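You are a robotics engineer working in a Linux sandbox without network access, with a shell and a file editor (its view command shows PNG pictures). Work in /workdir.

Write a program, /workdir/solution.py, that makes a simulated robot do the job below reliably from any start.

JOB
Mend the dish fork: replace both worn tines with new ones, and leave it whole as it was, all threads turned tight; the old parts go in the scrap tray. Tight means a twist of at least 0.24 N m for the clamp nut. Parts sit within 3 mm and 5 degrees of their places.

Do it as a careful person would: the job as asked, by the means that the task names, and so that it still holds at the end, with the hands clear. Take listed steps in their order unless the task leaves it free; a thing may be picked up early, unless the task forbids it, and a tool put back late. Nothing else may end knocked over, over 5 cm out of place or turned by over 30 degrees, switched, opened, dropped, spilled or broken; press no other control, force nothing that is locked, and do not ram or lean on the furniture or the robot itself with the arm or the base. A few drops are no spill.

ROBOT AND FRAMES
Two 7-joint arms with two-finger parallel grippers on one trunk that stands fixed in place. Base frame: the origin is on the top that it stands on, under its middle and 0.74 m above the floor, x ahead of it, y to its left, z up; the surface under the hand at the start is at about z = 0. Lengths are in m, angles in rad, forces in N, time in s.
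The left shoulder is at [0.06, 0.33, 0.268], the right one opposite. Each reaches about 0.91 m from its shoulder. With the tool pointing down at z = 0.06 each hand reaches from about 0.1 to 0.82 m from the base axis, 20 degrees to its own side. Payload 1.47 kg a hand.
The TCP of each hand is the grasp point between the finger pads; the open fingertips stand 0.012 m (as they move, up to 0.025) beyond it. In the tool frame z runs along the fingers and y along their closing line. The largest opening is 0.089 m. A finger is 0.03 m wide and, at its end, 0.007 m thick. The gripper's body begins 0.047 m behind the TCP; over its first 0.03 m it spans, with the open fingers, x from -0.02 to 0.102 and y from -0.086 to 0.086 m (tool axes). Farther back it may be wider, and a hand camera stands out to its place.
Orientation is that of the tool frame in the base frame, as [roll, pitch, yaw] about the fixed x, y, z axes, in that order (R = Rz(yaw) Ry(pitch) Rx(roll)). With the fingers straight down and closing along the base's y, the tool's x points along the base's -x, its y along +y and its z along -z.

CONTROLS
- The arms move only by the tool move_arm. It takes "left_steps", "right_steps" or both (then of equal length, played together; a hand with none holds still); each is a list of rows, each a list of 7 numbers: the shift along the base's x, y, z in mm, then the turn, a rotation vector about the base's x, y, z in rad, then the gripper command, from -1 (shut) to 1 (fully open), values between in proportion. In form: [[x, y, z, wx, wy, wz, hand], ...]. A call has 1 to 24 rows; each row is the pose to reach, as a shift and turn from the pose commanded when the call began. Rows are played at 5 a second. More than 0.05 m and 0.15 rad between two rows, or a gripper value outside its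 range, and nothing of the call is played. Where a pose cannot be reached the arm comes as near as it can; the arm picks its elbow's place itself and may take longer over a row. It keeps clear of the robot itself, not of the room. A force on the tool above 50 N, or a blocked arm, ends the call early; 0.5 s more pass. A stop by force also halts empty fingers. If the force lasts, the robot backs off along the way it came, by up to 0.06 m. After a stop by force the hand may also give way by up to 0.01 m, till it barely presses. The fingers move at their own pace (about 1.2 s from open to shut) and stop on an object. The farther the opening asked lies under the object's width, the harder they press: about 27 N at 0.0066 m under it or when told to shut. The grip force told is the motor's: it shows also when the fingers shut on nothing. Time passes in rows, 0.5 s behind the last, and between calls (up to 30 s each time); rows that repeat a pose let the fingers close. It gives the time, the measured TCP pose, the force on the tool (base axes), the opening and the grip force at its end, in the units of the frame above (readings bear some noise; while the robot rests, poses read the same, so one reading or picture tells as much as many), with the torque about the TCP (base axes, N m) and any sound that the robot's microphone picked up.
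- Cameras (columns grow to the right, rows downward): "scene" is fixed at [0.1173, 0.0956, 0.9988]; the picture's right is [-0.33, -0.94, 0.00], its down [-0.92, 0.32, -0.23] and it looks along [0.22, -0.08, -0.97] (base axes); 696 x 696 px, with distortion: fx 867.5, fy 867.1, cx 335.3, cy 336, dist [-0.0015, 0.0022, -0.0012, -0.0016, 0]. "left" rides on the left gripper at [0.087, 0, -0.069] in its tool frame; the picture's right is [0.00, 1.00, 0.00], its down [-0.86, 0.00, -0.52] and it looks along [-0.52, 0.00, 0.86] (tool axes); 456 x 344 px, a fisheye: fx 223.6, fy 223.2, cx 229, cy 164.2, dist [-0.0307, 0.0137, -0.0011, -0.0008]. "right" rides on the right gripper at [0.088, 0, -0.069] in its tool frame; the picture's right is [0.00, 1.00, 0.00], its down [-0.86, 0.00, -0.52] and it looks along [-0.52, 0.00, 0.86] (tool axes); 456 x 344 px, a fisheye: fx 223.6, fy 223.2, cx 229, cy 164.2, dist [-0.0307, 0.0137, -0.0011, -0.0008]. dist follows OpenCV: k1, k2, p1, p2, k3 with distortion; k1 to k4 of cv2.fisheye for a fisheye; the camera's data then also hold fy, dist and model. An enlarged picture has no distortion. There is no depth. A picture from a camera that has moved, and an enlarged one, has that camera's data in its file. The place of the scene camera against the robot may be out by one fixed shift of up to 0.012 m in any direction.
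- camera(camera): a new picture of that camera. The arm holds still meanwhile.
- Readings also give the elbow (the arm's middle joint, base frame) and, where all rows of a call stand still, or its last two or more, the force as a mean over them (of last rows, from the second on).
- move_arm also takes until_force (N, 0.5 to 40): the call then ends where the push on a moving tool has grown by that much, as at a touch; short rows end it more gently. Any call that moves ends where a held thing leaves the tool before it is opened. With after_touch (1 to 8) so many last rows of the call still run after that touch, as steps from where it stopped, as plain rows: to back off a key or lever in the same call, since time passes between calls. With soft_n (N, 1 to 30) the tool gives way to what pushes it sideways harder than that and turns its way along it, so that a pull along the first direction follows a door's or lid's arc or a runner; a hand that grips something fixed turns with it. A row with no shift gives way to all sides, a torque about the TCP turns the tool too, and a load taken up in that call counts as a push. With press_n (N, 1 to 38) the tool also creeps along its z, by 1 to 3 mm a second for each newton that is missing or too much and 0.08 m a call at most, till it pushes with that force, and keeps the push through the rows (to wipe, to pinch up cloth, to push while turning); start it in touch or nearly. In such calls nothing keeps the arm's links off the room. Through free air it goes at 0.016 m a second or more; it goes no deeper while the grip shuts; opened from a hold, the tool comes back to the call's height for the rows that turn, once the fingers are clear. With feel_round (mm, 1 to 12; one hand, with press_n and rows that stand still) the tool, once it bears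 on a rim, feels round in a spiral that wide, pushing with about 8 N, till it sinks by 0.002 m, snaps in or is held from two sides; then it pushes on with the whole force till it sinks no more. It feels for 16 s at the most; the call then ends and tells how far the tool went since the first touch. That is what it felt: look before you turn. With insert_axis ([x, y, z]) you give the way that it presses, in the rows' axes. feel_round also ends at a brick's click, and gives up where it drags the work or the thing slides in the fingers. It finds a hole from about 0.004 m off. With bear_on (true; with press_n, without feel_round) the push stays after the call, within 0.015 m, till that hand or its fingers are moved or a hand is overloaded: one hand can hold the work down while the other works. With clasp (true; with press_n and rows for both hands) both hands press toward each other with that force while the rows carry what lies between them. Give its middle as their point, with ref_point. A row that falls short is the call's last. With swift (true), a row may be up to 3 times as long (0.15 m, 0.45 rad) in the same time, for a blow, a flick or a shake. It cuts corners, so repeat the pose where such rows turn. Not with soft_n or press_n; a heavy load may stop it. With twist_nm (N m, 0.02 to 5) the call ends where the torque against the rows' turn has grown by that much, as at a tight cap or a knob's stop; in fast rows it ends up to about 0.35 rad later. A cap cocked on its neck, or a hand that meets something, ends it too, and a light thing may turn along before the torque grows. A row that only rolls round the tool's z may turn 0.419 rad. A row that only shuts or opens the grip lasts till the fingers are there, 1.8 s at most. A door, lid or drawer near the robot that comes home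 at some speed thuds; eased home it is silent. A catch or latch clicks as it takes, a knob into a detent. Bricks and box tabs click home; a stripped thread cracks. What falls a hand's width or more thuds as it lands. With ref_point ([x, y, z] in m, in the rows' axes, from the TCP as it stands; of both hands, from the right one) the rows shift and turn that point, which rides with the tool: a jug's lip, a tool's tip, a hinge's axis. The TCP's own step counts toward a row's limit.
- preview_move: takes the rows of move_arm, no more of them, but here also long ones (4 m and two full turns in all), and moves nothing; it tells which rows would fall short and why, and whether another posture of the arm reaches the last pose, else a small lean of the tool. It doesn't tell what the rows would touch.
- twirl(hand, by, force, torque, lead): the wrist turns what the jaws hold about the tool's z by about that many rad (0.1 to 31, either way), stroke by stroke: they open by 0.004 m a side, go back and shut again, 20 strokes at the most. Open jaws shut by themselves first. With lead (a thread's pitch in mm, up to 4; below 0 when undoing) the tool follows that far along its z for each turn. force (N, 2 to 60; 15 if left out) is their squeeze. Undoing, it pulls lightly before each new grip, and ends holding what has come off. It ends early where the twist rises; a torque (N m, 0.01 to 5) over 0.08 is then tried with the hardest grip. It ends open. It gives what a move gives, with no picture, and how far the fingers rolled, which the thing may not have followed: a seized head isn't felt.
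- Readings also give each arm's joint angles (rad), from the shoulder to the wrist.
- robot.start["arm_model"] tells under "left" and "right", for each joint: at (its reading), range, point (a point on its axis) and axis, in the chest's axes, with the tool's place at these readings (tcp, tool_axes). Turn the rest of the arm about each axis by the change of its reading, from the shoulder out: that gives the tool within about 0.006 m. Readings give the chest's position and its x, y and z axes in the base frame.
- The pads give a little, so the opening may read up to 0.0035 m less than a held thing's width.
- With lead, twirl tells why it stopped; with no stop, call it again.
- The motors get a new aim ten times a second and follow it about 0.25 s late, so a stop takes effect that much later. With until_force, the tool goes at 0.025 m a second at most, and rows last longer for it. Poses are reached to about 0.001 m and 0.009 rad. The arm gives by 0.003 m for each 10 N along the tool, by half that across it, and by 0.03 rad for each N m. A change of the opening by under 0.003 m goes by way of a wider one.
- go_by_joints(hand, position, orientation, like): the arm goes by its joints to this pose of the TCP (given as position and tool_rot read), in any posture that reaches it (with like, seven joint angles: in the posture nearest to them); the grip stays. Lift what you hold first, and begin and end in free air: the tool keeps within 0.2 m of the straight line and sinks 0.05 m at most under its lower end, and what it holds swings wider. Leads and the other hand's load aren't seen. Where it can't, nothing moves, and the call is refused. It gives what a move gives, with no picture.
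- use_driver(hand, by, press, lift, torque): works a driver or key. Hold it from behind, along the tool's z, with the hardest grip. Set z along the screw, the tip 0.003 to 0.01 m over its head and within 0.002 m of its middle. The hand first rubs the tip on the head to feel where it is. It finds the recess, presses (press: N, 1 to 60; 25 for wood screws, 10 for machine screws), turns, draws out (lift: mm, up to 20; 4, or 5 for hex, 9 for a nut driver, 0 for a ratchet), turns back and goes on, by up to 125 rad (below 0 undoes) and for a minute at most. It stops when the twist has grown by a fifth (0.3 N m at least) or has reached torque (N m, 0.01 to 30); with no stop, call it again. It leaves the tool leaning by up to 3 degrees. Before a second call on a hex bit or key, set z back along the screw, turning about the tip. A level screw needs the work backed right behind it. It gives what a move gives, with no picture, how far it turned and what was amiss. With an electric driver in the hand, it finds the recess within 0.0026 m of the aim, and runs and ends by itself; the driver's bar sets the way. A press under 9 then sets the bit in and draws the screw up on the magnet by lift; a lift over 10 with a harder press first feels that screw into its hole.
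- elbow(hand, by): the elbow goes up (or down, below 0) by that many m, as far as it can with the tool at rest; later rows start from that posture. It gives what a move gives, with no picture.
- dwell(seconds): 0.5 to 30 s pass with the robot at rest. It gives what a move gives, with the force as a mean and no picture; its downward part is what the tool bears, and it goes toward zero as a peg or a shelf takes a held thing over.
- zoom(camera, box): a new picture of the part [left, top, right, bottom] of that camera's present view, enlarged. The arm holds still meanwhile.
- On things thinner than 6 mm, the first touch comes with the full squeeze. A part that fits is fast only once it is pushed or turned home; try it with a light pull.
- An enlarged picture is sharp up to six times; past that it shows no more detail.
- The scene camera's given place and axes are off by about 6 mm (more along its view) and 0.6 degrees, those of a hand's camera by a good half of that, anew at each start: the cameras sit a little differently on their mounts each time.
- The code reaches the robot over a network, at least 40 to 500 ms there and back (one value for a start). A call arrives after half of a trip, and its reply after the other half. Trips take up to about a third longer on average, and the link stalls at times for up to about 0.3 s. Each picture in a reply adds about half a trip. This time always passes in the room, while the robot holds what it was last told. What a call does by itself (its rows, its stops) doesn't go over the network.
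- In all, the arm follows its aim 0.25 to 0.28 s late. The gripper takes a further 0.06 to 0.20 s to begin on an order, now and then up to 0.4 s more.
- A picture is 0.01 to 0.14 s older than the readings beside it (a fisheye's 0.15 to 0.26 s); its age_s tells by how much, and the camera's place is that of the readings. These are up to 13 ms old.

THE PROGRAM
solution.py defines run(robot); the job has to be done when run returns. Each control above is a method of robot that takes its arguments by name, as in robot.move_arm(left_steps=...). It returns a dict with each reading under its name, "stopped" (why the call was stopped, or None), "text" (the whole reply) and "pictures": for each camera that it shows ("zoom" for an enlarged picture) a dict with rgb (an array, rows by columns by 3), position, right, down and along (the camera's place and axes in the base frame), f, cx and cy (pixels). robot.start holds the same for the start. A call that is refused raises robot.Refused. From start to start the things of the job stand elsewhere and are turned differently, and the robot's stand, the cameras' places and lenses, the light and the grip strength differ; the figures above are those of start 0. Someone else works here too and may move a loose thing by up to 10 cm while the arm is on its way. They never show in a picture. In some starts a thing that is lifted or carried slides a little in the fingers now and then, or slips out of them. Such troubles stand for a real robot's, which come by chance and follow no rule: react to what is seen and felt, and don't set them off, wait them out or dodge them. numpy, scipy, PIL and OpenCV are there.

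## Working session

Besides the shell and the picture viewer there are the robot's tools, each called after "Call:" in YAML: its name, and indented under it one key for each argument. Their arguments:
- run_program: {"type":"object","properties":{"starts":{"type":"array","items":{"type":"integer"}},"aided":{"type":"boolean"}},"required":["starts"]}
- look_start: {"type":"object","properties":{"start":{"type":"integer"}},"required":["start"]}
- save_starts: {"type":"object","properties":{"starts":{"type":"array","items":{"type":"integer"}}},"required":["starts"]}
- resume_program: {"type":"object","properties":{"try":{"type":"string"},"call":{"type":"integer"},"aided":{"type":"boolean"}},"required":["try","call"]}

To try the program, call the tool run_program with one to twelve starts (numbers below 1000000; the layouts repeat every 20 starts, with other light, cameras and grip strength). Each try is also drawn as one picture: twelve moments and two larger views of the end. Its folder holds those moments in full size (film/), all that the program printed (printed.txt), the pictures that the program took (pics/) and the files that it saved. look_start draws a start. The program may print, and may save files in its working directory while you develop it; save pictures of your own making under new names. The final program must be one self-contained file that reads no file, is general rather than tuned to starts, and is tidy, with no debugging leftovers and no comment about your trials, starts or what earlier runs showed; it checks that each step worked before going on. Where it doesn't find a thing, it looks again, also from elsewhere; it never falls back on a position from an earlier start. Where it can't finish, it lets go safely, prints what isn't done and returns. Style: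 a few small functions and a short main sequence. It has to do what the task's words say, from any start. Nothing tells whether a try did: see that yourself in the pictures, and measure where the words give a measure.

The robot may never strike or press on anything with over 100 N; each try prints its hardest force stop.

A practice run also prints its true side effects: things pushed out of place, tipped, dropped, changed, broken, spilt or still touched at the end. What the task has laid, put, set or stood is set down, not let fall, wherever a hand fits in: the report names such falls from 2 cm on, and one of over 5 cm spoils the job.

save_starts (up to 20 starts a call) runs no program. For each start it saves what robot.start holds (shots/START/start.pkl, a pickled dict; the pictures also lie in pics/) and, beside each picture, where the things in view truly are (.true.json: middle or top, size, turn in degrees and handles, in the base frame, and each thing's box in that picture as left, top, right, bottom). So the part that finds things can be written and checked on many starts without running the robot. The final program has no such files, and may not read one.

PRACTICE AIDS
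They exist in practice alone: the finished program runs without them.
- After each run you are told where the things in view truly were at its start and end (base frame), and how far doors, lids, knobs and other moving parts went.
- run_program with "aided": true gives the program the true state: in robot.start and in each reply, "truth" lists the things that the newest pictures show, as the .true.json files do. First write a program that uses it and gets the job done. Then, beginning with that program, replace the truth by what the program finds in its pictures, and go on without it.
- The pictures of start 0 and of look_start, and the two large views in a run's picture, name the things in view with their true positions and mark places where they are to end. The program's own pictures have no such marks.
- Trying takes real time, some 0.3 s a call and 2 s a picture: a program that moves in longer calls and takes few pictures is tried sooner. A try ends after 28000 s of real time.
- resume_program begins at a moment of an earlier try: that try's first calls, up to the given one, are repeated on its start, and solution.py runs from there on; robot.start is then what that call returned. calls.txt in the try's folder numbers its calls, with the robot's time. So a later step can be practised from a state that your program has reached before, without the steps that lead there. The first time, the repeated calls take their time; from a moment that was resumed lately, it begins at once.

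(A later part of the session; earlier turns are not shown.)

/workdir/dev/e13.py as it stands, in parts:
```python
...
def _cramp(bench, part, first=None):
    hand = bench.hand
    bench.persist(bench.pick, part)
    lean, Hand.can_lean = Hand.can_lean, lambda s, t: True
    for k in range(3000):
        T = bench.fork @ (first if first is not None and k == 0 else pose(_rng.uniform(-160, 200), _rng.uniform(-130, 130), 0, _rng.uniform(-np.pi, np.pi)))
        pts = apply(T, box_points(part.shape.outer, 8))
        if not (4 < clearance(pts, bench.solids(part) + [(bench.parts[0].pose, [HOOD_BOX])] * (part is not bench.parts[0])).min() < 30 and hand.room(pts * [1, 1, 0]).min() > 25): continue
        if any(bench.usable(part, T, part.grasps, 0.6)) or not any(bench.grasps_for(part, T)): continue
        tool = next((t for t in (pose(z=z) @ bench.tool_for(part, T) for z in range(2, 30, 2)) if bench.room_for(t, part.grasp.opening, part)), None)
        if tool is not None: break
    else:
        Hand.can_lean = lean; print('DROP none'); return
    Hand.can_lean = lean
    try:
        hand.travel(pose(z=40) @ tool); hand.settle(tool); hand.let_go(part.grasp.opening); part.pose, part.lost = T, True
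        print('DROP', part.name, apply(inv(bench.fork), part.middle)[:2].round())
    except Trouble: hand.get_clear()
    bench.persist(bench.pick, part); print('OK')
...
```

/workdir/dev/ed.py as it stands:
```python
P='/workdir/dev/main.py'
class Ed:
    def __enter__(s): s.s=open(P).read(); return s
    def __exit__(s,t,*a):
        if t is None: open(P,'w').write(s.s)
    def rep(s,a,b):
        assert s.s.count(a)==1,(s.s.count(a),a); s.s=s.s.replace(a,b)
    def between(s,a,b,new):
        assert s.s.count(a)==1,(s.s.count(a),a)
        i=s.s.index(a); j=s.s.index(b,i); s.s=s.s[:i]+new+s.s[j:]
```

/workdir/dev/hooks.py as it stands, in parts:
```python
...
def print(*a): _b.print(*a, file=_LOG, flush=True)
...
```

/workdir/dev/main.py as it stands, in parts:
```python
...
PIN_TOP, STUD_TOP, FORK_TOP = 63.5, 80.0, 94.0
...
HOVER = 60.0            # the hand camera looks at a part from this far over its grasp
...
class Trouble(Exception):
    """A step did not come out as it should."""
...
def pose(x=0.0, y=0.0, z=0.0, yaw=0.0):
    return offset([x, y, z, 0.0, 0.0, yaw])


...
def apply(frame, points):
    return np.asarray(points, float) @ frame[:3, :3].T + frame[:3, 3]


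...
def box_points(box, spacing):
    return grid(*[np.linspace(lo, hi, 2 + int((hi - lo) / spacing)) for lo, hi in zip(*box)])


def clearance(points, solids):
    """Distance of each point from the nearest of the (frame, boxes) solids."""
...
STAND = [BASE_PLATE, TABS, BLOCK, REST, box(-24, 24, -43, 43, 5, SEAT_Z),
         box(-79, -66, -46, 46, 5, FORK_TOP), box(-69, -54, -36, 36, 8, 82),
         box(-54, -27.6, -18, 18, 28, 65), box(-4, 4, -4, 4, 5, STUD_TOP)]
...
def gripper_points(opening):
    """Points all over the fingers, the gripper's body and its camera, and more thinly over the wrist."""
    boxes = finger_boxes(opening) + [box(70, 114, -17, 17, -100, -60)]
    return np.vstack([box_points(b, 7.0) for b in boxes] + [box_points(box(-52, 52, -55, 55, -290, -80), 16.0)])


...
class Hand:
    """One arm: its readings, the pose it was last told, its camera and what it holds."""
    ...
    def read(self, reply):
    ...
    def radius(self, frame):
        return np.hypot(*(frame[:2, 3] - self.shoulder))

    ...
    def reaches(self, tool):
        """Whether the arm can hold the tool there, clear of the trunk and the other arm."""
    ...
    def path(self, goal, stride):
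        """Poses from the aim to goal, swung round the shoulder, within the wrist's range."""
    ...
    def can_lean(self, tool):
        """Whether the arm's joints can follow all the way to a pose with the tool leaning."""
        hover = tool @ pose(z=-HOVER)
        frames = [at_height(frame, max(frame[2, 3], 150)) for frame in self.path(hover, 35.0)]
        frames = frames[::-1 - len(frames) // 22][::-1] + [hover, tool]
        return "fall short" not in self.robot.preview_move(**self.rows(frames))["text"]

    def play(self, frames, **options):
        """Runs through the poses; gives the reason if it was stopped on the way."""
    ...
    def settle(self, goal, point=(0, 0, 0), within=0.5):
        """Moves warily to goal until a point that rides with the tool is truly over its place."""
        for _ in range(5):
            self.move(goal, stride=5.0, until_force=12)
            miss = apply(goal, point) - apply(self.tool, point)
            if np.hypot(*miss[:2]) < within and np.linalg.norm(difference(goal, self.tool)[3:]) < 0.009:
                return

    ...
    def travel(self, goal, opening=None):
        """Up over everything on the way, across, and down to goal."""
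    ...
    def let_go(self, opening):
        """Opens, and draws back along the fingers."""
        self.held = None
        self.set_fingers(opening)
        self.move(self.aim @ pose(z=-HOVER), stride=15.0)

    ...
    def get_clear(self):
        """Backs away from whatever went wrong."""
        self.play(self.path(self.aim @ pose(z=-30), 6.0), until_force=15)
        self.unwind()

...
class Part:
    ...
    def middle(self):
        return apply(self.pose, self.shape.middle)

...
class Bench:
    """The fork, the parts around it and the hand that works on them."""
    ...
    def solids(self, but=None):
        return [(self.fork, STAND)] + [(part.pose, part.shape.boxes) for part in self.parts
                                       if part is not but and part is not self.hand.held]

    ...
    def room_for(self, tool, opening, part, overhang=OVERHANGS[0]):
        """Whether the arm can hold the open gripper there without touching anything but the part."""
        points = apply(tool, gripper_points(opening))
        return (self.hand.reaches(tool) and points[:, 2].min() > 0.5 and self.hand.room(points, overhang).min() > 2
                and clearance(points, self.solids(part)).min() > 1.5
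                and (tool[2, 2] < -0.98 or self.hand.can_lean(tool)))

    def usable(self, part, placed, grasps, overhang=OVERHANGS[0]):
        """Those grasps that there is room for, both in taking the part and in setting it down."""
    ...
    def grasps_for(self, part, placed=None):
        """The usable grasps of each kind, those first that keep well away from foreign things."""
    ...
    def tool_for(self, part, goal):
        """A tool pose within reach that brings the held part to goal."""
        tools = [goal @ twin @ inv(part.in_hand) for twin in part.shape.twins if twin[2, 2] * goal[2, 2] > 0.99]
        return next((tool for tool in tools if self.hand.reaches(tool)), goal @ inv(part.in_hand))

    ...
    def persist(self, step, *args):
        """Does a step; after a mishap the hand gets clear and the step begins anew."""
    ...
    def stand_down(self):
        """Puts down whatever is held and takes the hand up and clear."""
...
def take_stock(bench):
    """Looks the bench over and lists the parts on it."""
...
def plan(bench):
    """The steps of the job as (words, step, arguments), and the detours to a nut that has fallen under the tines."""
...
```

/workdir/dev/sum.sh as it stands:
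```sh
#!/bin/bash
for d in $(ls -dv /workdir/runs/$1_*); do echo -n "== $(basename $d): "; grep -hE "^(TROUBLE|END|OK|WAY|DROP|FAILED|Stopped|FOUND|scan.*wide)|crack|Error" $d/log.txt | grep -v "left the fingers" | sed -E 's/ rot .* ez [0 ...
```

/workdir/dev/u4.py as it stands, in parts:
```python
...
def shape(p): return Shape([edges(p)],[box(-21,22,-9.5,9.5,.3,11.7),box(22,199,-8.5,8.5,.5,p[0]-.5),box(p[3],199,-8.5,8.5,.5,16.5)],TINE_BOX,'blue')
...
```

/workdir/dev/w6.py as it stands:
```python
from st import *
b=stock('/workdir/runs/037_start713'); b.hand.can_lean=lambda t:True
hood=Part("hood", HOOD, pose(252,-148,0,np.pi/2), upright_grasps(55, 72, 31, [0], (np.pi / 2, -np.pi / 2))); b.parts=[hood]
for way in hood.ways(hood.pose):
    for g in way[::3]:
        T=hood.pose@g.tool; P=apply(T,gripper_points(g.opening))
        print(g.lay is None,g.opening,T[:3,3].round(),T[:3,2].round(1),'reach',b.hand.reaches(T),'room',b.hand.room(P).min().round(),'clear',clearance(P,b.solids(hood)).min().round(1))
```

```bash
cd /workdir/dev; cat > w8.py <<'E'
from ed import Ed
with Ed() as e:
    e.rep('''    def can_lean(self, tool):
        """Whether the arm's joints can follow all the way to a pose with the tool leaning."""''',
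          '''    def can_follow(self, tool):
        """Whether the arm's joints can follow all the way to an awkward pose."""''')
    e.between('''        """Whether the arm can hold the open gripper there without''', "    def usable(self", '''\
        """Whether the open gripper can go in there along its fingers without touching anything but the part."""
        points, plain = apply(tool, gripper_points(opening)), tool[2, 2] < -0.98 and part.misses < 2
        way_in = (points - back * tool[:3, 2] for back in np.linspace(0, HOVER, 4))
        return (self.hand.reaches(tool) and points[:, 2].min() > 0.5 and self.hand.room(points, overhang).min() > 2
                and all(clearance(passing, self.solids(part)).min() > 1.5 for passing in way_in)
                and (plain or self.hand.can_follow(tool)))

''')
    e.between('''        """The best grasp that there is room for, or the next''', "    def tool_for(self", '''\
        """The best grasp that there is room for, or an ever more different one after each miss."""
        grasps = list(itertools.islice(self.grasps_for(part), part.misses ** 2 + 1))
        if not grasps:
            raise Trouble(f"no room to grasp the {part.name}")
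        return grasps[part.misses ** 2 % len(grasps)]

''')
E
python w8.py; awk 'length>120' main.py; sed -i 's/can_lean/can_follow/g' w4.py w6.py mc2.py e13.py; grep -n can_lean main.py hooks.py
cat > w9.py <<'E'
from st import *
T=pose(266.8,-135.5,41.4); T[:3,:3]=Rotation.from_euler('xyz',[np.pi,0.782,1.569]).as_matrix()
for back in (0,10,20,30,40,60):
    P=apply(T@pose(z=-back),gripper_points(45)); c=clearance(P,[(pose(296,100,0,np.pi/2),STAND)]); print(back,c.min().round(1),gripper_points(45)[c.argmin()])
E
python w9.py
R="037_start713 037_start716 037_start719 037_start710 037_start714 037_start702"
(timeout 550 python mc2.py 40 $R > ../tmp/mc_new.txt 2>&1 &); python w4.py | sed 's/none 0 moving 0 //g; s/ room [0-9]* gap [-0-9]*//g'; while pgrep -f mc2.py >/dev/null && ! grep -q "'ok'" ../tmp/mc_new.txt; do sleep 3; done; cat ../tmp/mc_new.txt
```

```text
0 5.1 [ 114.  -17. -100.]
10 0.0 [ 114.  -17. -100.]
20 0.0 [ 101.43  -17.   -100.  ]
30 0.0 [  95.14  -17.   -100.  ]
40 0.0 [  82.57  -17.   -100.  ]
60 0.0 [ 76.29 -17.   -86.67]
0   [381.  48.] n 27 clear 22.3 [(33, 70, 1.5)] | [437.  18.] n 27 clear 53.4 [(33, 70, 1.5)]
1   [381.  10.] n 17 clear 21.9 [(33, 70, 1.5)] | [463.   4.] n 27 clear 72.5 [(33, 70, 1.5)]
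2 R [294. 126.] n 27 clear 35.3 [(33, 70, 1.5)] | [469.  73.] n 27 clear 78.6 [(33, 70, 1.5)]
3 R [369.  33.] n 8 clear 8.6 [(33, 70, 1.5), (33, 150, 1.5)] | [434.  57.] n 27 clear 55.9 [(33, 70, 1.5)]
4   [376. 225.] n 26 clear 15.7 [(33, 70, 1.5)] | [449.  39.] n 27 clear 42.7 [(33, 70, 1.5)]
5 R [397. 176.] n 27 clear 28.2 [(33, 70, 1.5)] | [458. 253.] n 27 clear 72.3 [(27, 70, 1.5), (33, 56, 1.5), (33, 70, 1.5)]
6 R [367.  22.] n 6 clear 3.9 [(27, 56, 1.5), (27, 70, 1.5)] | [458.  48.] n 27 clear 84.9 [(33, 70, 1.5)]
7   [161.  37.] n 12 clear 41.6 [(33, 70, 1.5)] | [446. 153.] n 27 clear 68.9 [(33, 70, 1.5)]
8   [375. 275.] n 26 clear 9.1 [(33, 70, 1.5)] | [429. 317.] n 27 clear 50.6 [(33, 70, 1.5)]
9   [290. 201.] n 24 clear 33.1 [(33, 70, 1.5)] | [159.  61.] n 27 clear 61.2 [(33, 70, 1.5)]
10 R [424.  31.] n 27 clear 55.1 [(33, 70, 1.5)] | [136.  47.] n 27 clear 76.3 [(33, 70, 1.5)]
11 R [397. -31.] n 27 clear 26.1 [(33, 70, 1.5)] | [465.  24.] n 27 clear 75.3 [(33, 84, 1.5), (33, 98, 1.5), (33, 108, 1.5)]
12   [374.   5.] n 25 clear 7.3 [(33, 70, 1.5), (33, 84, 1.5)] | [448. -16.] n 27 clear 60.8 [(33, 70, 1.5)]
13 R [382. 179.] n 27 clear 25.2 [(33, 70, 1.5)] | [463. 115.] n 27 clear 72.1 [(33, 70, 1.5), (33, 84, 1.5), (33, 98, 1.5)]
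14 R [419. 138.] n 27 clear 37.6 [(33, 70, 1.5)] | [108. 140.] n 9 clear 65.8 [(33, 122, 1.5)]
15   [409.  46.] n 27 clear 17.7 [(33, 70, 1.5)] | [460.  20.] n 24 clear 70.8 [(27, 122, 7.0), (27, 136, 7.0), (27, 150, 7.0), (33, 84, 1.5)]
16 R [376. 162.] n 25 clear 8.9 [(33, 70, 1.5)] | [465. 152.] n 24 clear 71.4 [(27, 136, 1.5), (27, 150, 1.5), (33, 150, 1.5)]
17   [403. 301.] n 27 clear 34.5 [(33, 70, 1.5)] | [479. 335.] n 18 clear 88.5 [(27, 56, 1.5), (27, 56, 7.0), (27, 70, 7.0)]
18   [382. -83.] n 26 clear 9.4 [(33, 70, 1.5), (33, 84, 1.5)] | [446.  16.] n 27 clear 60.6 [(33, 70, 1.5)]
19 R [384.  66.] n 27 clear 23.4 [(33, 70, 1.5)] | [460.  39.] n 27 clear 62.5 [(33, 70, 1.5), (33, 84, 1.5), (33, 98, 1.5)]
037_start713 [([236.0, -180.0], 539), ([176.0, 0.0], 350), ([136.0, -80.0], 417)] 1s
037_start716 [([296.0, -80.0], 473), ([396.0, -40.0], 500), ([156.0, -100.0], 440)] 1s
    no room to grasp the nut step 0 up [1. 0. 0.] [297. -27.  16.] rel [-127.   -1.   16.] yaw 53 gap 10
037_start719 [([156.0, -80.0], 421), ([176.0, 20.0], 331), ([436.0, 200.0], 398)] 1s
    no room to grasp the nut step 0 up [-0. -1. -0.] [ 231. -130.   16.] rel [-30.  65.  16.] yaw 9 gap 2
037_start710 [([156.0, -120.0], 460), ([196.0, -20.0], 375), ([236.0, -260.0], 616)] 5s
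    no room to grasp the clamp plate step 0 up [0. 0. 1.] [ 164. -244.    5.] rel [-143.  132.    5.] yaw -139 gap 35
    no room to set down the nut step 1 up [-0. -0. -1.] [396. -80.   9.] rel [  20. -100.    9.] yaw -41 gap 18
    no room to set down the nut step 1 up [-0. -0. -1.] [396. -80.   9.] rel [  20. -100.    9.] yaw 144 gap 9
    no room to set down the nut step 0 up [-0. -0. -1.] [209.  30.   9.] rel [130.  86.   9.] yaw 130 gap 15
    no room to set down the nut step 0 up [-0. -0. -1.] [184. -43.   9.] rel [ 57. 112.   9.] yaw -93 gap 13
    no room to set down the nut step 0 up [-0. -0. -1.] [393. -61.   9.] rel [ 39. -97.   9.] yaw 79 gap 22
037_start714 [([296.0, -80.0], 473), ([416.0, -20.0], 499), ([336.0, 360.0], 278)] 1s
037_start702 [([156.0, -80.0], 421), ([416.0, -40.0], 513), ([156.0, 20.0], 325)] 1s
    no room to grasp the new tine step 0 up [0. 0. 1.] [227.   2.   8.] rel [103.  69.   8.] yaw 88 gap 7
[(('clamp plate', 'fail'), 1), (('clamp plate', 'ok'), 59), (('hood', 'ok'), 60), (('new tine', 'fail'), 1), (('new tine', 'ok'), 59), (('nut', 'fail'), 7), (('nut', 'ok'), 53)]
```

```bash
cd /workdir; cat > dev/e14.py <<'E'


_rng = np.random.default_rng()
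def _cramp(bench, part, first=None):
    hand = bench.hand
    bench.persist(bench.pick, part)
    tried = 0
    for k in range(3000):
        T = first if first is not None and k == 0 else pose(_rng.uniform(110, 280), _rng.uniform(-290, -100), 0, _rng.uniform(-np.pi, np.pi))
        pts = apply(T, box_points(part.shape.outer, 8))
        if not (160 < bench.spare.radius(T) < 205 and clearance(pts, bench.solids(part)).min() > 25 and hand.room(pts * [1, 1, 0]).min() > 5): continue
        tool = pose(z=4) @ bench.tool_for(part, T)
        if bench.room_for(tool, part.grasp.opening, part):
            tried += 1
            if tried < 25 and hand.can_follow(tool): break
    else:
        print('DROP none'); return
    try:
        hand.travel(pose(z=40) @ tool); hand.settle(tool); hand.let_go(part.grasp.opening); part.pose, part.lost = T, True
        print('DROP', part.name, part.middle[:2].round(), tried)
    except Trouble:
        hand.get_clear()
        if not hand.held: part.pose, part.lost = T, True
    part.misses = int(_rng.choice([0, 2, 3]))
    bench.persist(bench.pick, part); print('OK')
def _scenario(robot):
    bench = Bench(robot); take_stock(bench); hood, nut, plate = bench.parts[:3]; steps, _ = plan(bench)
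    try:
        for _ in range(2): _cramp(bench, hood)
        for s in steps[:2]: bench.persist(*s[1:])
        for _ in range(2): _cramp(bench, nut)
        bench.persist(bench.set_aside, nut)
        _cramp(bench, plate, pose(206, -199, 0, np.radians(150)))
        for _ in range(2): _cramp(bench, plate)
    except Trouble as t: print('FAILED', t)
    bench.stand_down()
E
cat dev/main.py dev/hooks.py dev/e14.py > solution.py; python -c "import ast;ast.parse(open('solution.py').read())"
```

```text
(no output)
```

Call:
run_program:
  starts: [809,802,819,815]
  aided: true

```text
start 809: the program ran to its end; ended at 983 s after 2661 calls; force stops 0; side effects: df hood is still touched; picture: runs/041_start809/film.png
truly, at the start (base frame, m): new tine middle [0.159, 0.061, 0.009], turned -125.0 degrees; new tine middle [0.29, 0.201, 0.009], turned 0.0 degrees; fork hood middle [0.296, -0.05, 0.065], turned -90.0 degrees; worn tine middle [0.27, 0.039, 0.053], turned -90.0 degrees; worn tine middle [0.322, 0.039, 0.053], turned -90.0 degrees; scrap tray top [0.28, 0.351, 0.004], turned -112.0 degrees; scrap tray middle [0.28, 0.351, 0.015], turned -112.0 degrees; stop pin middle [0.416, -0.4, 0.011], turned 90.0 degrees; thumb nut middle [0.416, -0.46, 0.009], turned 90.0 degrees; stop pin middle [0.361, -0.4, 0.011], turned 90.0 degrees; thumb nut middle [0.356, -0.46, 0.009], turned 90.0 degrees; stop bar middle [0.441, -0.55, 0.006], turned -2.0 degrees; tag reader middle [0.356, -0.525, 0.008], turned -86.0 degrees; leaflet middle [0.625, 0.02, 0.133], turned -90.0 degrees; number tag middle [0.271, -0.51, 0.024], turned 0.0 degrees; yellow lane button middle [0.271, 0.604, 0.024], turned -90.0 degrees
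truly, at the end (base frame, m): new tine middle [0.159, 0.061, 0.009], turned -125.0 degrees; new tine middle [0.29, 0.201, 0.009], turned 0.0 degrees; clamp nut middle [0.296, -0.05, 0.076], turned -90.0 degrees; fork hood middle [0.221, -0.267, 0.081], turned -53.0 degrees; worn tine middle [0.27, 0.039, 0.053], turned -90.0 degrees; worn tine middle [0.322, 0.039, 0.053], turned -90.0 degrees; scrap tray top [0.28, 0.351, 0.004], turned -112.0 degrees; stop pin middle [0.361, -0.4, 0.011], turned 90.0 degrees; stop pin middle [0.416, -0.4, 0.011], turned 90.0 degrees; thumb nut middle [0.356, -0.46, 0.009], turned 90.0 degrees; number tag middle [0.271, -0.51, 0.024], turned 0.0 degrees; tag holder middle [0.271, -0.51, 0.01], turned -90.0 degrees; thumb nut middle [0.416, -0.46, 0.009], turned 90.0 degrees; tag reader middle [0.356, -0.525, 0.008], turned -86.0 degrees; stop bar middle [0.441, -0.55, 0.006], turned -2.0 degrees

start 802: the program ran to its end; ended at 911 s after 422 calls; force stops 0; side effects: none; picture: runs/041_start802/film.png
truly, at the start (base frame, m): new tine middle [0.294, 0.126, 0.009], turned -15.0 degrees; new tine middle [0.469, 0.073, 0.009], turned 100.0 degrees; fork hood middle [0.296, -0.1, 0.065], turned -90.0 degrees; worn tine middle [0.27, -0.011, 0.053], turned -90.0 degrees; worn tine middle [0.322, -0.011, 0.053], turned -90.0 degrees; scrap tray top [0.402, 0.289, 0.004], turned -83.0 degrees; leaflet middle [0.623, -0.05, 0.133], turned -90.0 degrees; scrap tray middle [0.402, 0.289, 0.015], turned -83.0 degrees
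truly, at the end (base frame, m): new tine middle [0.294, 0.126, 0.009], turned -15.0 degrees; new tine middle [0.469, 0.073, 0.009], turned 100.0 degrees; clamp plate middle [0.156, 0.019, 0.005], turned -90.0 degrees; clamp nut middle [0.416, -0.041, 0.009], turned -75.0 degrees; fork hood middle [0.156, -0.08, 0.028], turned 90.0 degrees; worn tine middle [0.27, -0.011, 0.053], turned -90.0 degrees; worn tine middle [0.322, -0.011, 0.053], turned -90.0 degrees; scrap tray top [0.402, 0.289, 0.004], turned -83.0 degrees

start 819: the program ran to its end; ended at 861 s after 391 calls; force stops 0; side effects: none; picture: runs/041_start819/film.png
truly, at the start (base frame, m): new tine middle [0.384, 0.066, 0.009], turned 109.0 degrees; new tine middle [0.46, 0.039, 0.009], turned -88.0 degrees; fork hood middle [0.296, -0.1, 0.065], turned -90.0 degrees; worn tine middle [0.27, -0.011, 0.053], turned -90.0 degrees; worn tine middle [0.322, -0.011, 0.053], turned -90.0 degrees; scrap tray top [0.331, 0.311, 0.004], turned -83.0 degrees; leaflet middle [0.603, -0.047, 0.133], turned -87.0 degrees; scrap tray middle [0.331, 0.311, 0.015], turned -83.0 degrees
truly, at the end (base frame, m): new tine middle [0.384, 0.066, 0.009], turned 109.0 degrees; new tine middle [0.46, 0.039, 0.009], turned -88.0 degrees; clamp plate middle [0.437, 0.2, 0.005], turned -90.0 degrees; fork hood middle [0.176, -0.06, 0.028], turned -90.0 degrees; worn tine middle [0.27, -0.011, 0.053], turned -90.0 degrees; worn tine middle [0.322, -0.011, 0.053], turned -90.0 degrees; scrap tray top [0.331, 0.311, 0.004], turned -83.0 degrees; scrap tray middle [0.331, 0.311, 0.015], turned -83.0 degrees; leaflet middle [0.603, -0.047, 0.133], turned -87.0 degrees

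start 815: the program ran to its end; ended at 833 s after 562 calls; force stops 0; side effects: none; picture: runs/041_start815/film.png
truly, at the start (base frame, m): new tine middle [0.409, 0.046, 0.009], turned 93.0 degrees; new tine middle [0.46, 0.02, 0.009], turned -89.0 degrees; fork hood middle [0.296, -0.1, 0.065], turned -90.0 degrees; worn tine middle [0.27, -0.011, 0.053], turned -90.0 degrees; worn tine middle [0.322, -0.011, 0.053], turned -90.0 degrees; scrap tray top [0.414, 0.301, 0.004], turned -103.0 degrees; leaflet middle [0.594, -0.112, 0.133], turned -91.0 degrees; scrap tray middle [0.414, 0.301, 0.015], turned -103.0 degrees
truly, at the end (base frame, m): new tine middle [0.409, 0.046, 0.009], turned 93.0 degrees; new tine middle [0.46, 0.02, 0.009], turned -89.0 degrees; clamp plate middle [0.576, 0.18, 0.005], turned 135.0 degrees; clamp nut middle [0.177, 0.021, 0.009], turned -75.0 degrees; fork hood middle [0.296, 0.18, 0.028], turned -90.0 degrees; worn tine middle [0.27, -0.011, 0.053], turned -90.0 degrees; worn tine middle [0.322, -0.011, 0.053], turned -90.0 degrees; scrap tray middle [0.414, 0.301, 0.015], turned -103.0 degrees; leaflet middle [0.594, -0.112, 0.133], turned -91.0 degrees
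```

```bash
cd /workdir; cp dev/final_v10.py solution.py; dev/sum.sh 041 52 | sed -E 's/F [0-9]+ \[[^|]*\|//g; s/left hand did not arrive //g'
```

```text
== 041_start802: DROP hood [130 -165] 1|ok|DROP hood [125 -152] 2|ok|DROP nut [227 -252] 1|ok|DROP nut [195 -210] 10|WAY|ok|DROP clamp plate [249 -267] 3|WAY|ok|DROP clamp plate [157 -178] 1|ok|WAY|ok|END 911 real 1737|
== 041_start809: DROP hood [221 -267] 1|WAY|T 16 (out of reach)|T 17 (out of reach)|T 18 (out of reach)|T 19 (out of reach)|T 20 (out of reach)|T 21 (out of reach)|T 22 no room to set down hood|T 23 no room to set down hood|T 24 no room to set down hood|T 25 no room to set down hood| if _STATE['nt'] > 30 or _time.time() - _T0 > 3600: |RuntimeError: cut off|END 656 real 3805|
== 041_start815: T 14 (stopped in row 10 (le|ok|T 15 (out of reach)|ok|DROP nut [201 -242] 1|WAY|ok|DROP nut [160 -181] 1|ok|DROP clamp plate [166 -178] 1|T 40 (out of reach)|WAY|ok|DROP clamp plate [123 -171] 3|WAY|ok|DROP clamp plate [120 -162] 2|T 54 fingers missed clamp plate|WAY|T 57 (out of reach)|ok|END 833 real 1678|
== 041_start819: ok|DROP hood [141 -163] 1|WAY|ok|DROP nut [112 -159] 1|ok|DROP nut [175 -169] 4|ok|DROP clamp plate [144 -153] 1|WAY|ok|DROP clamp plate [133 -177] 1|ok|DROP clamp plate [121 -179] 1|ok|END 861 real 1606|
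```

```bash
cd /workdir; grep -vE "refine|^  fit|prev" runs/041_start809/log.txt | grep -B9 -A14 -E "^TROUBLE 16 " | cut -c1-330 | sed -E 's/ F \[[^]]*\] Tz [-0-9.]+//; s/left hand out of reach, approached as far as the arm can: //'; echo =====;  grep -vE "refine|^  fit|prev" runs/041_start815/log.txt | grep -B4 -E "^TROUBLE 14 " | cut -c1-330
```

```text
    #75 122s move l [ 237.9 -253.4  115.2] rot 0.002 -0.347 -2.503 o 66.0 g 0 q [0.9, 0.6, 0.3, 1.7, 0.2, 0.8, -1.5] ez 0.49  
    #76 124s move l [ 232.7 -257.4   97.8] rot -0.001 -0.347 -2.503 o 66.0 g 0 q [0.9, 0.6, 0.3, 1.7, 0.2, 0.8, -1.5] ez 0.48 {'until_force': 12} 
    #77 127s move l [ 222.1 -265.9   59. ] rot -0.001 -0.347 -2.503 o 66.0 g 0 q [0.9, 0.7, 0.3, 1.7, 0.2, 0.7, -1.5] ez 0.47 {'until_force': 5} 
    #78 129s move l [ 221.9 -266.3   60. ] rot -0.002 -0.356 -2.502 o 55.2 g 25 q [0.9, 0.7, 0.3, 1.7, 0.2, 0.7, -1.5] ez 0.47  
WAY hood up [0. 0. 1.] to [0. 0. 1.] tool [ 0.3  0.  -0.9]
    #79 131s move l [ 221.8 -265.3   87.5] rot 0.001 -0.354 -2.502 o 55.2 g 25 q [0.9, 0.6, 0.4, 1.7, 0.2, 0.8, -1.4] ez 0.48  
set_down hood [sim 131 real 283]
    #81 133s move l [ 222.5 -265.7  112.4] rot 0.001 -0.354 -2.502 o 55.2 g 24 q [0.9, 0.6, 0.4, 1.7, 0.2, 0.8, -1.4] ez 0.49  ['row 2 (row 2: the arm would meet the other arm; short by 0.019 m and 0.0 rad)']
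    #82 134s move l [ 222.  -265.7  112. ] rot -0.002 -0.354 -2.502 o 55.2 g 24 q [0.9, 0.6, 0.4, 1.7, 0.2, 0.8, -1.4] ez 0.49 {'until_force': 15} 
TROUBLE 16 the left hand did not arrive (out of reach)
Trying again, as the left hand did not arrive (out of reach).
    #85 136s move l [ 222.1 -265.7  112.9] rot 0.001 -0.354 -2.502 o 55.2 g 25 q [0.9, 0.6, 0.4, 1.7, 0.2, 0.8, -1.4] ez 0.49 {'until_force': 15} ['row 1 (row 1: the arm would meet the other arm; short by 0.004 m and 0.0 rad)']
    #86 137s move l [ 222.1 -265.7  112.9] rot 0.001 -0.354 -2.502 o 55.2 g 25 q [0.9, 0.6, 0.4, 1.7, 0.2, 0.8, -1.4] ez 0.49  ['row 1 (row 1: the arm would meet the other arm; short by 0.022 m and 0.0 rad)']
set_down hood [sim 137 real 302]
    #90 139s move l [ 222.1 -265.7  112.9] rot 0.001 -0.354 -2.502 o 55.2 g 25 q [0.9, 0.6, 0.4, 1.7, 0.2, 0.8, -1.4] ez 0.49  ['row 1 (row 1: the arm would meet the other arm; short by 0.02 m and 0.0 rad)']
    #91 140s move l [ 222.1 -265.7  112.9] rot 0.001 -0.354 -2.502 o 55.2 g 25 q [0.9, 0.6, 0.4, 1.7, 0.2, 0.8, -1.4] ez 0.49 {'until_force': 15} 
TROUBLE 17 the left hand did not arrive (out of reach)
Trying again, as the left hand did not arrive (out of reach).
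    #94 142s move l [ 222.1 -265.7  112.9] rot 0.001 -0.354 -2.502 o 55.2 g 25 q [0.9, 0.6, 0.4, 1.7, 0.2, 0.8, -1.4] ez 0.49 {'until_force': 15} ['row 1 (row 1: the arm would meet the other arm; short by 0.005 m and 0.0 rad)']
    #95 143s move l [ 222.1 -265.7  112.9] rot 0.001 -0.354 -2.502 o 55.2 g 25 q [0.9, 0.6, 0.4, 1.7, 0.2, 0.8, -1.4] ez 0.49  ['row 1 (row 1: the arm would meet the other arm; short by 0.021 m and 0.0 rad)']
set_down hood [sim 143 real 344]
    #110 151s move l [ 222.1 -265.7  112.9] rot 0.001 -0.354 -2.502 o 55.2 g 24 q [0.9, 0.6, 0.4, 1.7, 0.2, 0.8, -1.4] ez 0.49  ['row 1 (row 1: the arm would meet the other arm; short by 0.02 m and 0.0 rad)']
    #111 152s move l [ 222.1 -265.7  112.9] rot 0.001 -0.354 -2.502 o 55.2 g 24 q [0.9, 0.6, 0.4, 1.7, 0.2, 0.8, -1.4] ez 0.49 {'until_force': 15} 
TROUBLE 18 the left hand did not arrive (out of reach)
=====
    #32 66s move l [ 216.1 -271.3  167.7] rot 0.000 0.003 -1.572 o 55.2 g 26 F [0.0, 0.2, -0.1] Tz 0.01 q [1.2, 0.6, 0.1, 1.4, -0.1, 1.1, -0.2] ez 0.49  
    #33 68s move l [ 215.7 -270.9   97.2] rot 0.000 0.003 -1.570 o 55.2 g 26 F [-0.1, -0.9, 0.3] Tz -0.05 q [1.2, 0.6, 0.1, 1.5, -0.1, 1.0, -0.2] ez 0.47  
    #34 70s move l [ 217.5 -270.6   66.3] rot 0.000 0.003 -1.570 o 55.2 g 26 F [-0.3, 0.8, 1.0] Tz -0.03 q [1.2, 0.7, 0.1, 1.5, -0.1, 0.9, -0.2] ez 0.46 {'until_force': 12} ['stopped in row 10 (left hand): the force on the tool changed']
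    #35 71s move l [ 217.5 -270.7   66.3] rot 0.002 0.003 -1.570 o 55.2 g 26 F [0.2, 0.8, -0.1] Tz -0.01 q [1.2, 0.7, 0.1, 1.5, -0.1, 0.9, -0.2] ez 0.46 {'until_force': 15} 
TROUBLE 14 the left hand did not arrive (stopped in row 10 (left hand): the force on the tool changed by as much as was asked; the commanded pose now lies on the row's line, as far along as the tool got)
```

```bash
cd /workdir/dev; cat > w10.py <<'E'
from ed import Ed
with Ed() as e:
    e.rep('''        """Backs away from whatever went wrong."""
        self.play(self.path(self.aim @ pose(z=-30), 6.0), until_force=15)
''','''        """Backs away from whatever went wrong; sideways, where the robot itself is in the way."""
        if self.play(self.path(self.aim @ pose(z=-30), 6.0), until_force=15) == "out of reach":
            self.play(self.path(pose(20, 30 * np.sign(self.shoulder[1])) @ self.aim, 6.0), until_force=8)
''')
E
python w10.py; cat > e15.py <<'E'


def run(robot):
    h = Hand.__new__(Hand); h.robot, h.side, h.held, h.skyline, h.cramped, h.room = robot, 'left', None, FORK_TOP, True, None
    h.read(robot.start); h.aim, h.asked, h.shoulder = h.tool, 43.0, np.array([60.0, 330.0])
    print('start', h.tool[:3, 3].round(), h.opening)
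    for _ in range(2):
        h.get_clear(); print('clear', h.tool[:3, 3].round(), round(h.opening), h.squeeze, h.cramped)
        if not h.cramped: break
E
cd ..; cat dev/main.py dev/e15.py > solution.py
```

```text
(no output)
```

Call:
resume_program:
  try: "041_start809"
  call: 82
  aided: true

```text
start 809: the program ran to its end; ended at 143 s after 4 calls; force stops 0; side effects: df hood is still touched; picture: runs/042_start809/film.png
truly, at the start (base frame, m): new tine middle [0.159, 0.061, 0.009], turned -125.0 degrees; new tine middle [0.29, 0.201, 0.009], turned 0.0 degrees; fork hood middle [0.296, -0.05, 0.065], turned -90.0 degrees; worn tine middle [0.27, 0.039, 0.053], turned -90.0 degrees; worn tine middle [0.322, 0.039, 0.053], turned -90.0 degrees; scrap tray top [0.28, 0.351, 0.004], turned -112.0 degrees; scrap tray middle [0.28, 0.351, 0.015], turned -112.0 degrees; stop pin middle [0.416, -0.4, 0.011], turned 90.0 degrees; thumb nut middle [0.416, -0.46, 0.009], turned 90.0 degrees; stop pin middle [0.361, -0.4, 0.011], turned 90.0 degrees; thumb nut middle [0.356, -0.46, 0.009], turned 90.0 degrees; stop bar middle [0.441, -0.55, 0.006], turned -2.0 degrees; tag reader middle [0.356, -0.525, 0.008], turned -86.0 degrees; leaflet middle [0.625, 0.02, 0.133], turned -90.0 degrees; number tag middle [0.271, -0.51, 0.024], turned 0.0 degrees; yellow lane button middle [0.271, 0.604, 0.024], turned -90.0 degrees
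truly, at the end (base frame, m): new tine middle [0.159, 0.061, 0.009], turned -125.0 degrees; new tine middle [0.29, 0.201, 0.009], turned 0.0 degrees; clamp plate middle [0.296, -0.05, 0.062], turned -90.0 degrees; clamp nut middle [0.296, -0.05, 0.076], turned -90.0 degrees; fork hood middle [0.271, 0.002, 0.32], turned 33.0 degrees; worn tine middle [0.27, 0.039, 0.053], turned -90.0 degrees; worn tine middle [0.322, 0.039, 0.053], turned -90.0 degrees; scrap tray top [0.28, 0.351, 0.004], turned -112.0 degrees; leaflet middle [0.625, 0.02, 0.133], turned -90.0 degrees
start [ 222. -266.  112.] 55.199999999999996
clear [276.  -6. 350.] 55 24.6 False
```

```bash
cd /workdir; cp dev/main.py solution.py; cp dev/main.py dev/final_v11.py; awk 'length>120' solution.py | wc -l; python -B -c "import solution; print('ok')"; grep -nE "open\(|pickle|truth|imwrite|print\(" solution.py; diff dev/final_v10.py solution.py
```

```text
0
ok
1109:                print(f"Trying again, as {trouble}.")
1419:        print(f"Stopped: {trouble}. Not done: {', '.join(step[0] for step in steps)}.")
657,658c657,658
<     def can_lean(self, tool):
<         """Whether the arm's joints can follow all the way to a pose with the tool leaning."""
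---
>     def can_follow(self, tool):
>         """Whether the arm's joints can follow all the way to an awkward pose."""
787,788c787,789
<         """Backs away from whatever went wrong."""
<         self.play(self.path(self.aim @ pose(z=-30), 6.0), until_force=15)
---
>         """Backs away from whatever went wrong; sideways, where the robot itself is in the way."""
>         if self.play(self.path(self.aim @ pose(z=-30), 6.0), until_force=15) == "out of reach":
>             self.play(self.path(pose(20, 30 * np.sign(self.shoulder[1])) @ self.aim, 6.0), until_force=8)
822c823
< def reach_in(shape, up, side, lean, lay, floor=2.0, shift=0.0):
---
> def reach_in(shape, up, side, lean, lay, floor=2.0, shift=0.0, depth=30.0):
826c827
<     width, tip = abs(closing @ size), shape.body.mean(0) + up * abs(up @ size) / 2 + side * shift + 30 * along
---
>     width, tip = abs(closing @ size), shape.body.mean(0) + up * abs(up @ size) / 2 + side * shift + depth * along
871,874c872,876
<         shifts = (0, 25, 50, 75, 100) if size[0] > 150 else (0,)
<         moving = [grasp._replace(opening=min(grasp.width + gap, WIDE_OPEN)) for lean, gap, floor, shift, side
<                   in itertools.product((0.0, 0.35, 0.7), (11, 6), (2.0, 7.0), shifts, sides)
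<                   for grasp in reach_in(shape, up, side, lean, shape.lying(up), floor, shift)]
---
>         places = [(side, shift) for shift in (0, 16, 32, 50, 75, 100) for side in sides
>                   if shift < abs(side @ size) / 2 - 5]
>         moving = [grasp._replace(opening=min(grasp.width + gap, WIDE_OPEN)) for lean, gap, (floor, depth), (side, shift)
>                   in itertools.product((0.0, 0.35, 0.7), (11, 6), ((2.0, 30.0), (7.0, 18.0)), places)
>                   for grasp in reach_in(shape, up, side, lean, shape.lying(up), floor, shift, depth)]
1032,1033c1034,1036
<         """Whether the arm can hold the open gripper there without touching anything but the part."""
<         points = apply(tool, gripper_points(opening))
---
>         """Whether the open gripper can go in there along its fingers without touching anything but the part."""
>         points, plain = apply(tool, gripper_points(opening)), tool[2, 2] < -0.98 and part.misses < 2
>         way_in = (points - back * tool[:3, 2] for back in np.linspace(0, HOVER, 4))
1035,1036c1038,1039
<                 and clearance(points, self.solids(part)).min() > 1.5
<                 and (tool[2, 2] < -0.98 or self.hand.can_lean(tool)))
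---
>                 and all(clearance(passing, self.solids(part)).min() > 1.5 for passing in way_in)
>                 and (plain or self.hand.can_follow(tool)))
1057,1058c1060,1061
<         """The best grasp that there is room for, or the next one after each miss."""
<         grasps = list(itertools.islice(self.grasps_for(part), part.misses + 1))
---
>         """The best grasp that there is room for, or an ever more different one after each miss."""
>         grasps = list(itertools.islice(self.grasps_for(part), part.misses ** 2 + 1))
1061c1064
<         return grasps[-1]
---
>         return grasps[part.misses ** 2 % len(grasps)]
```

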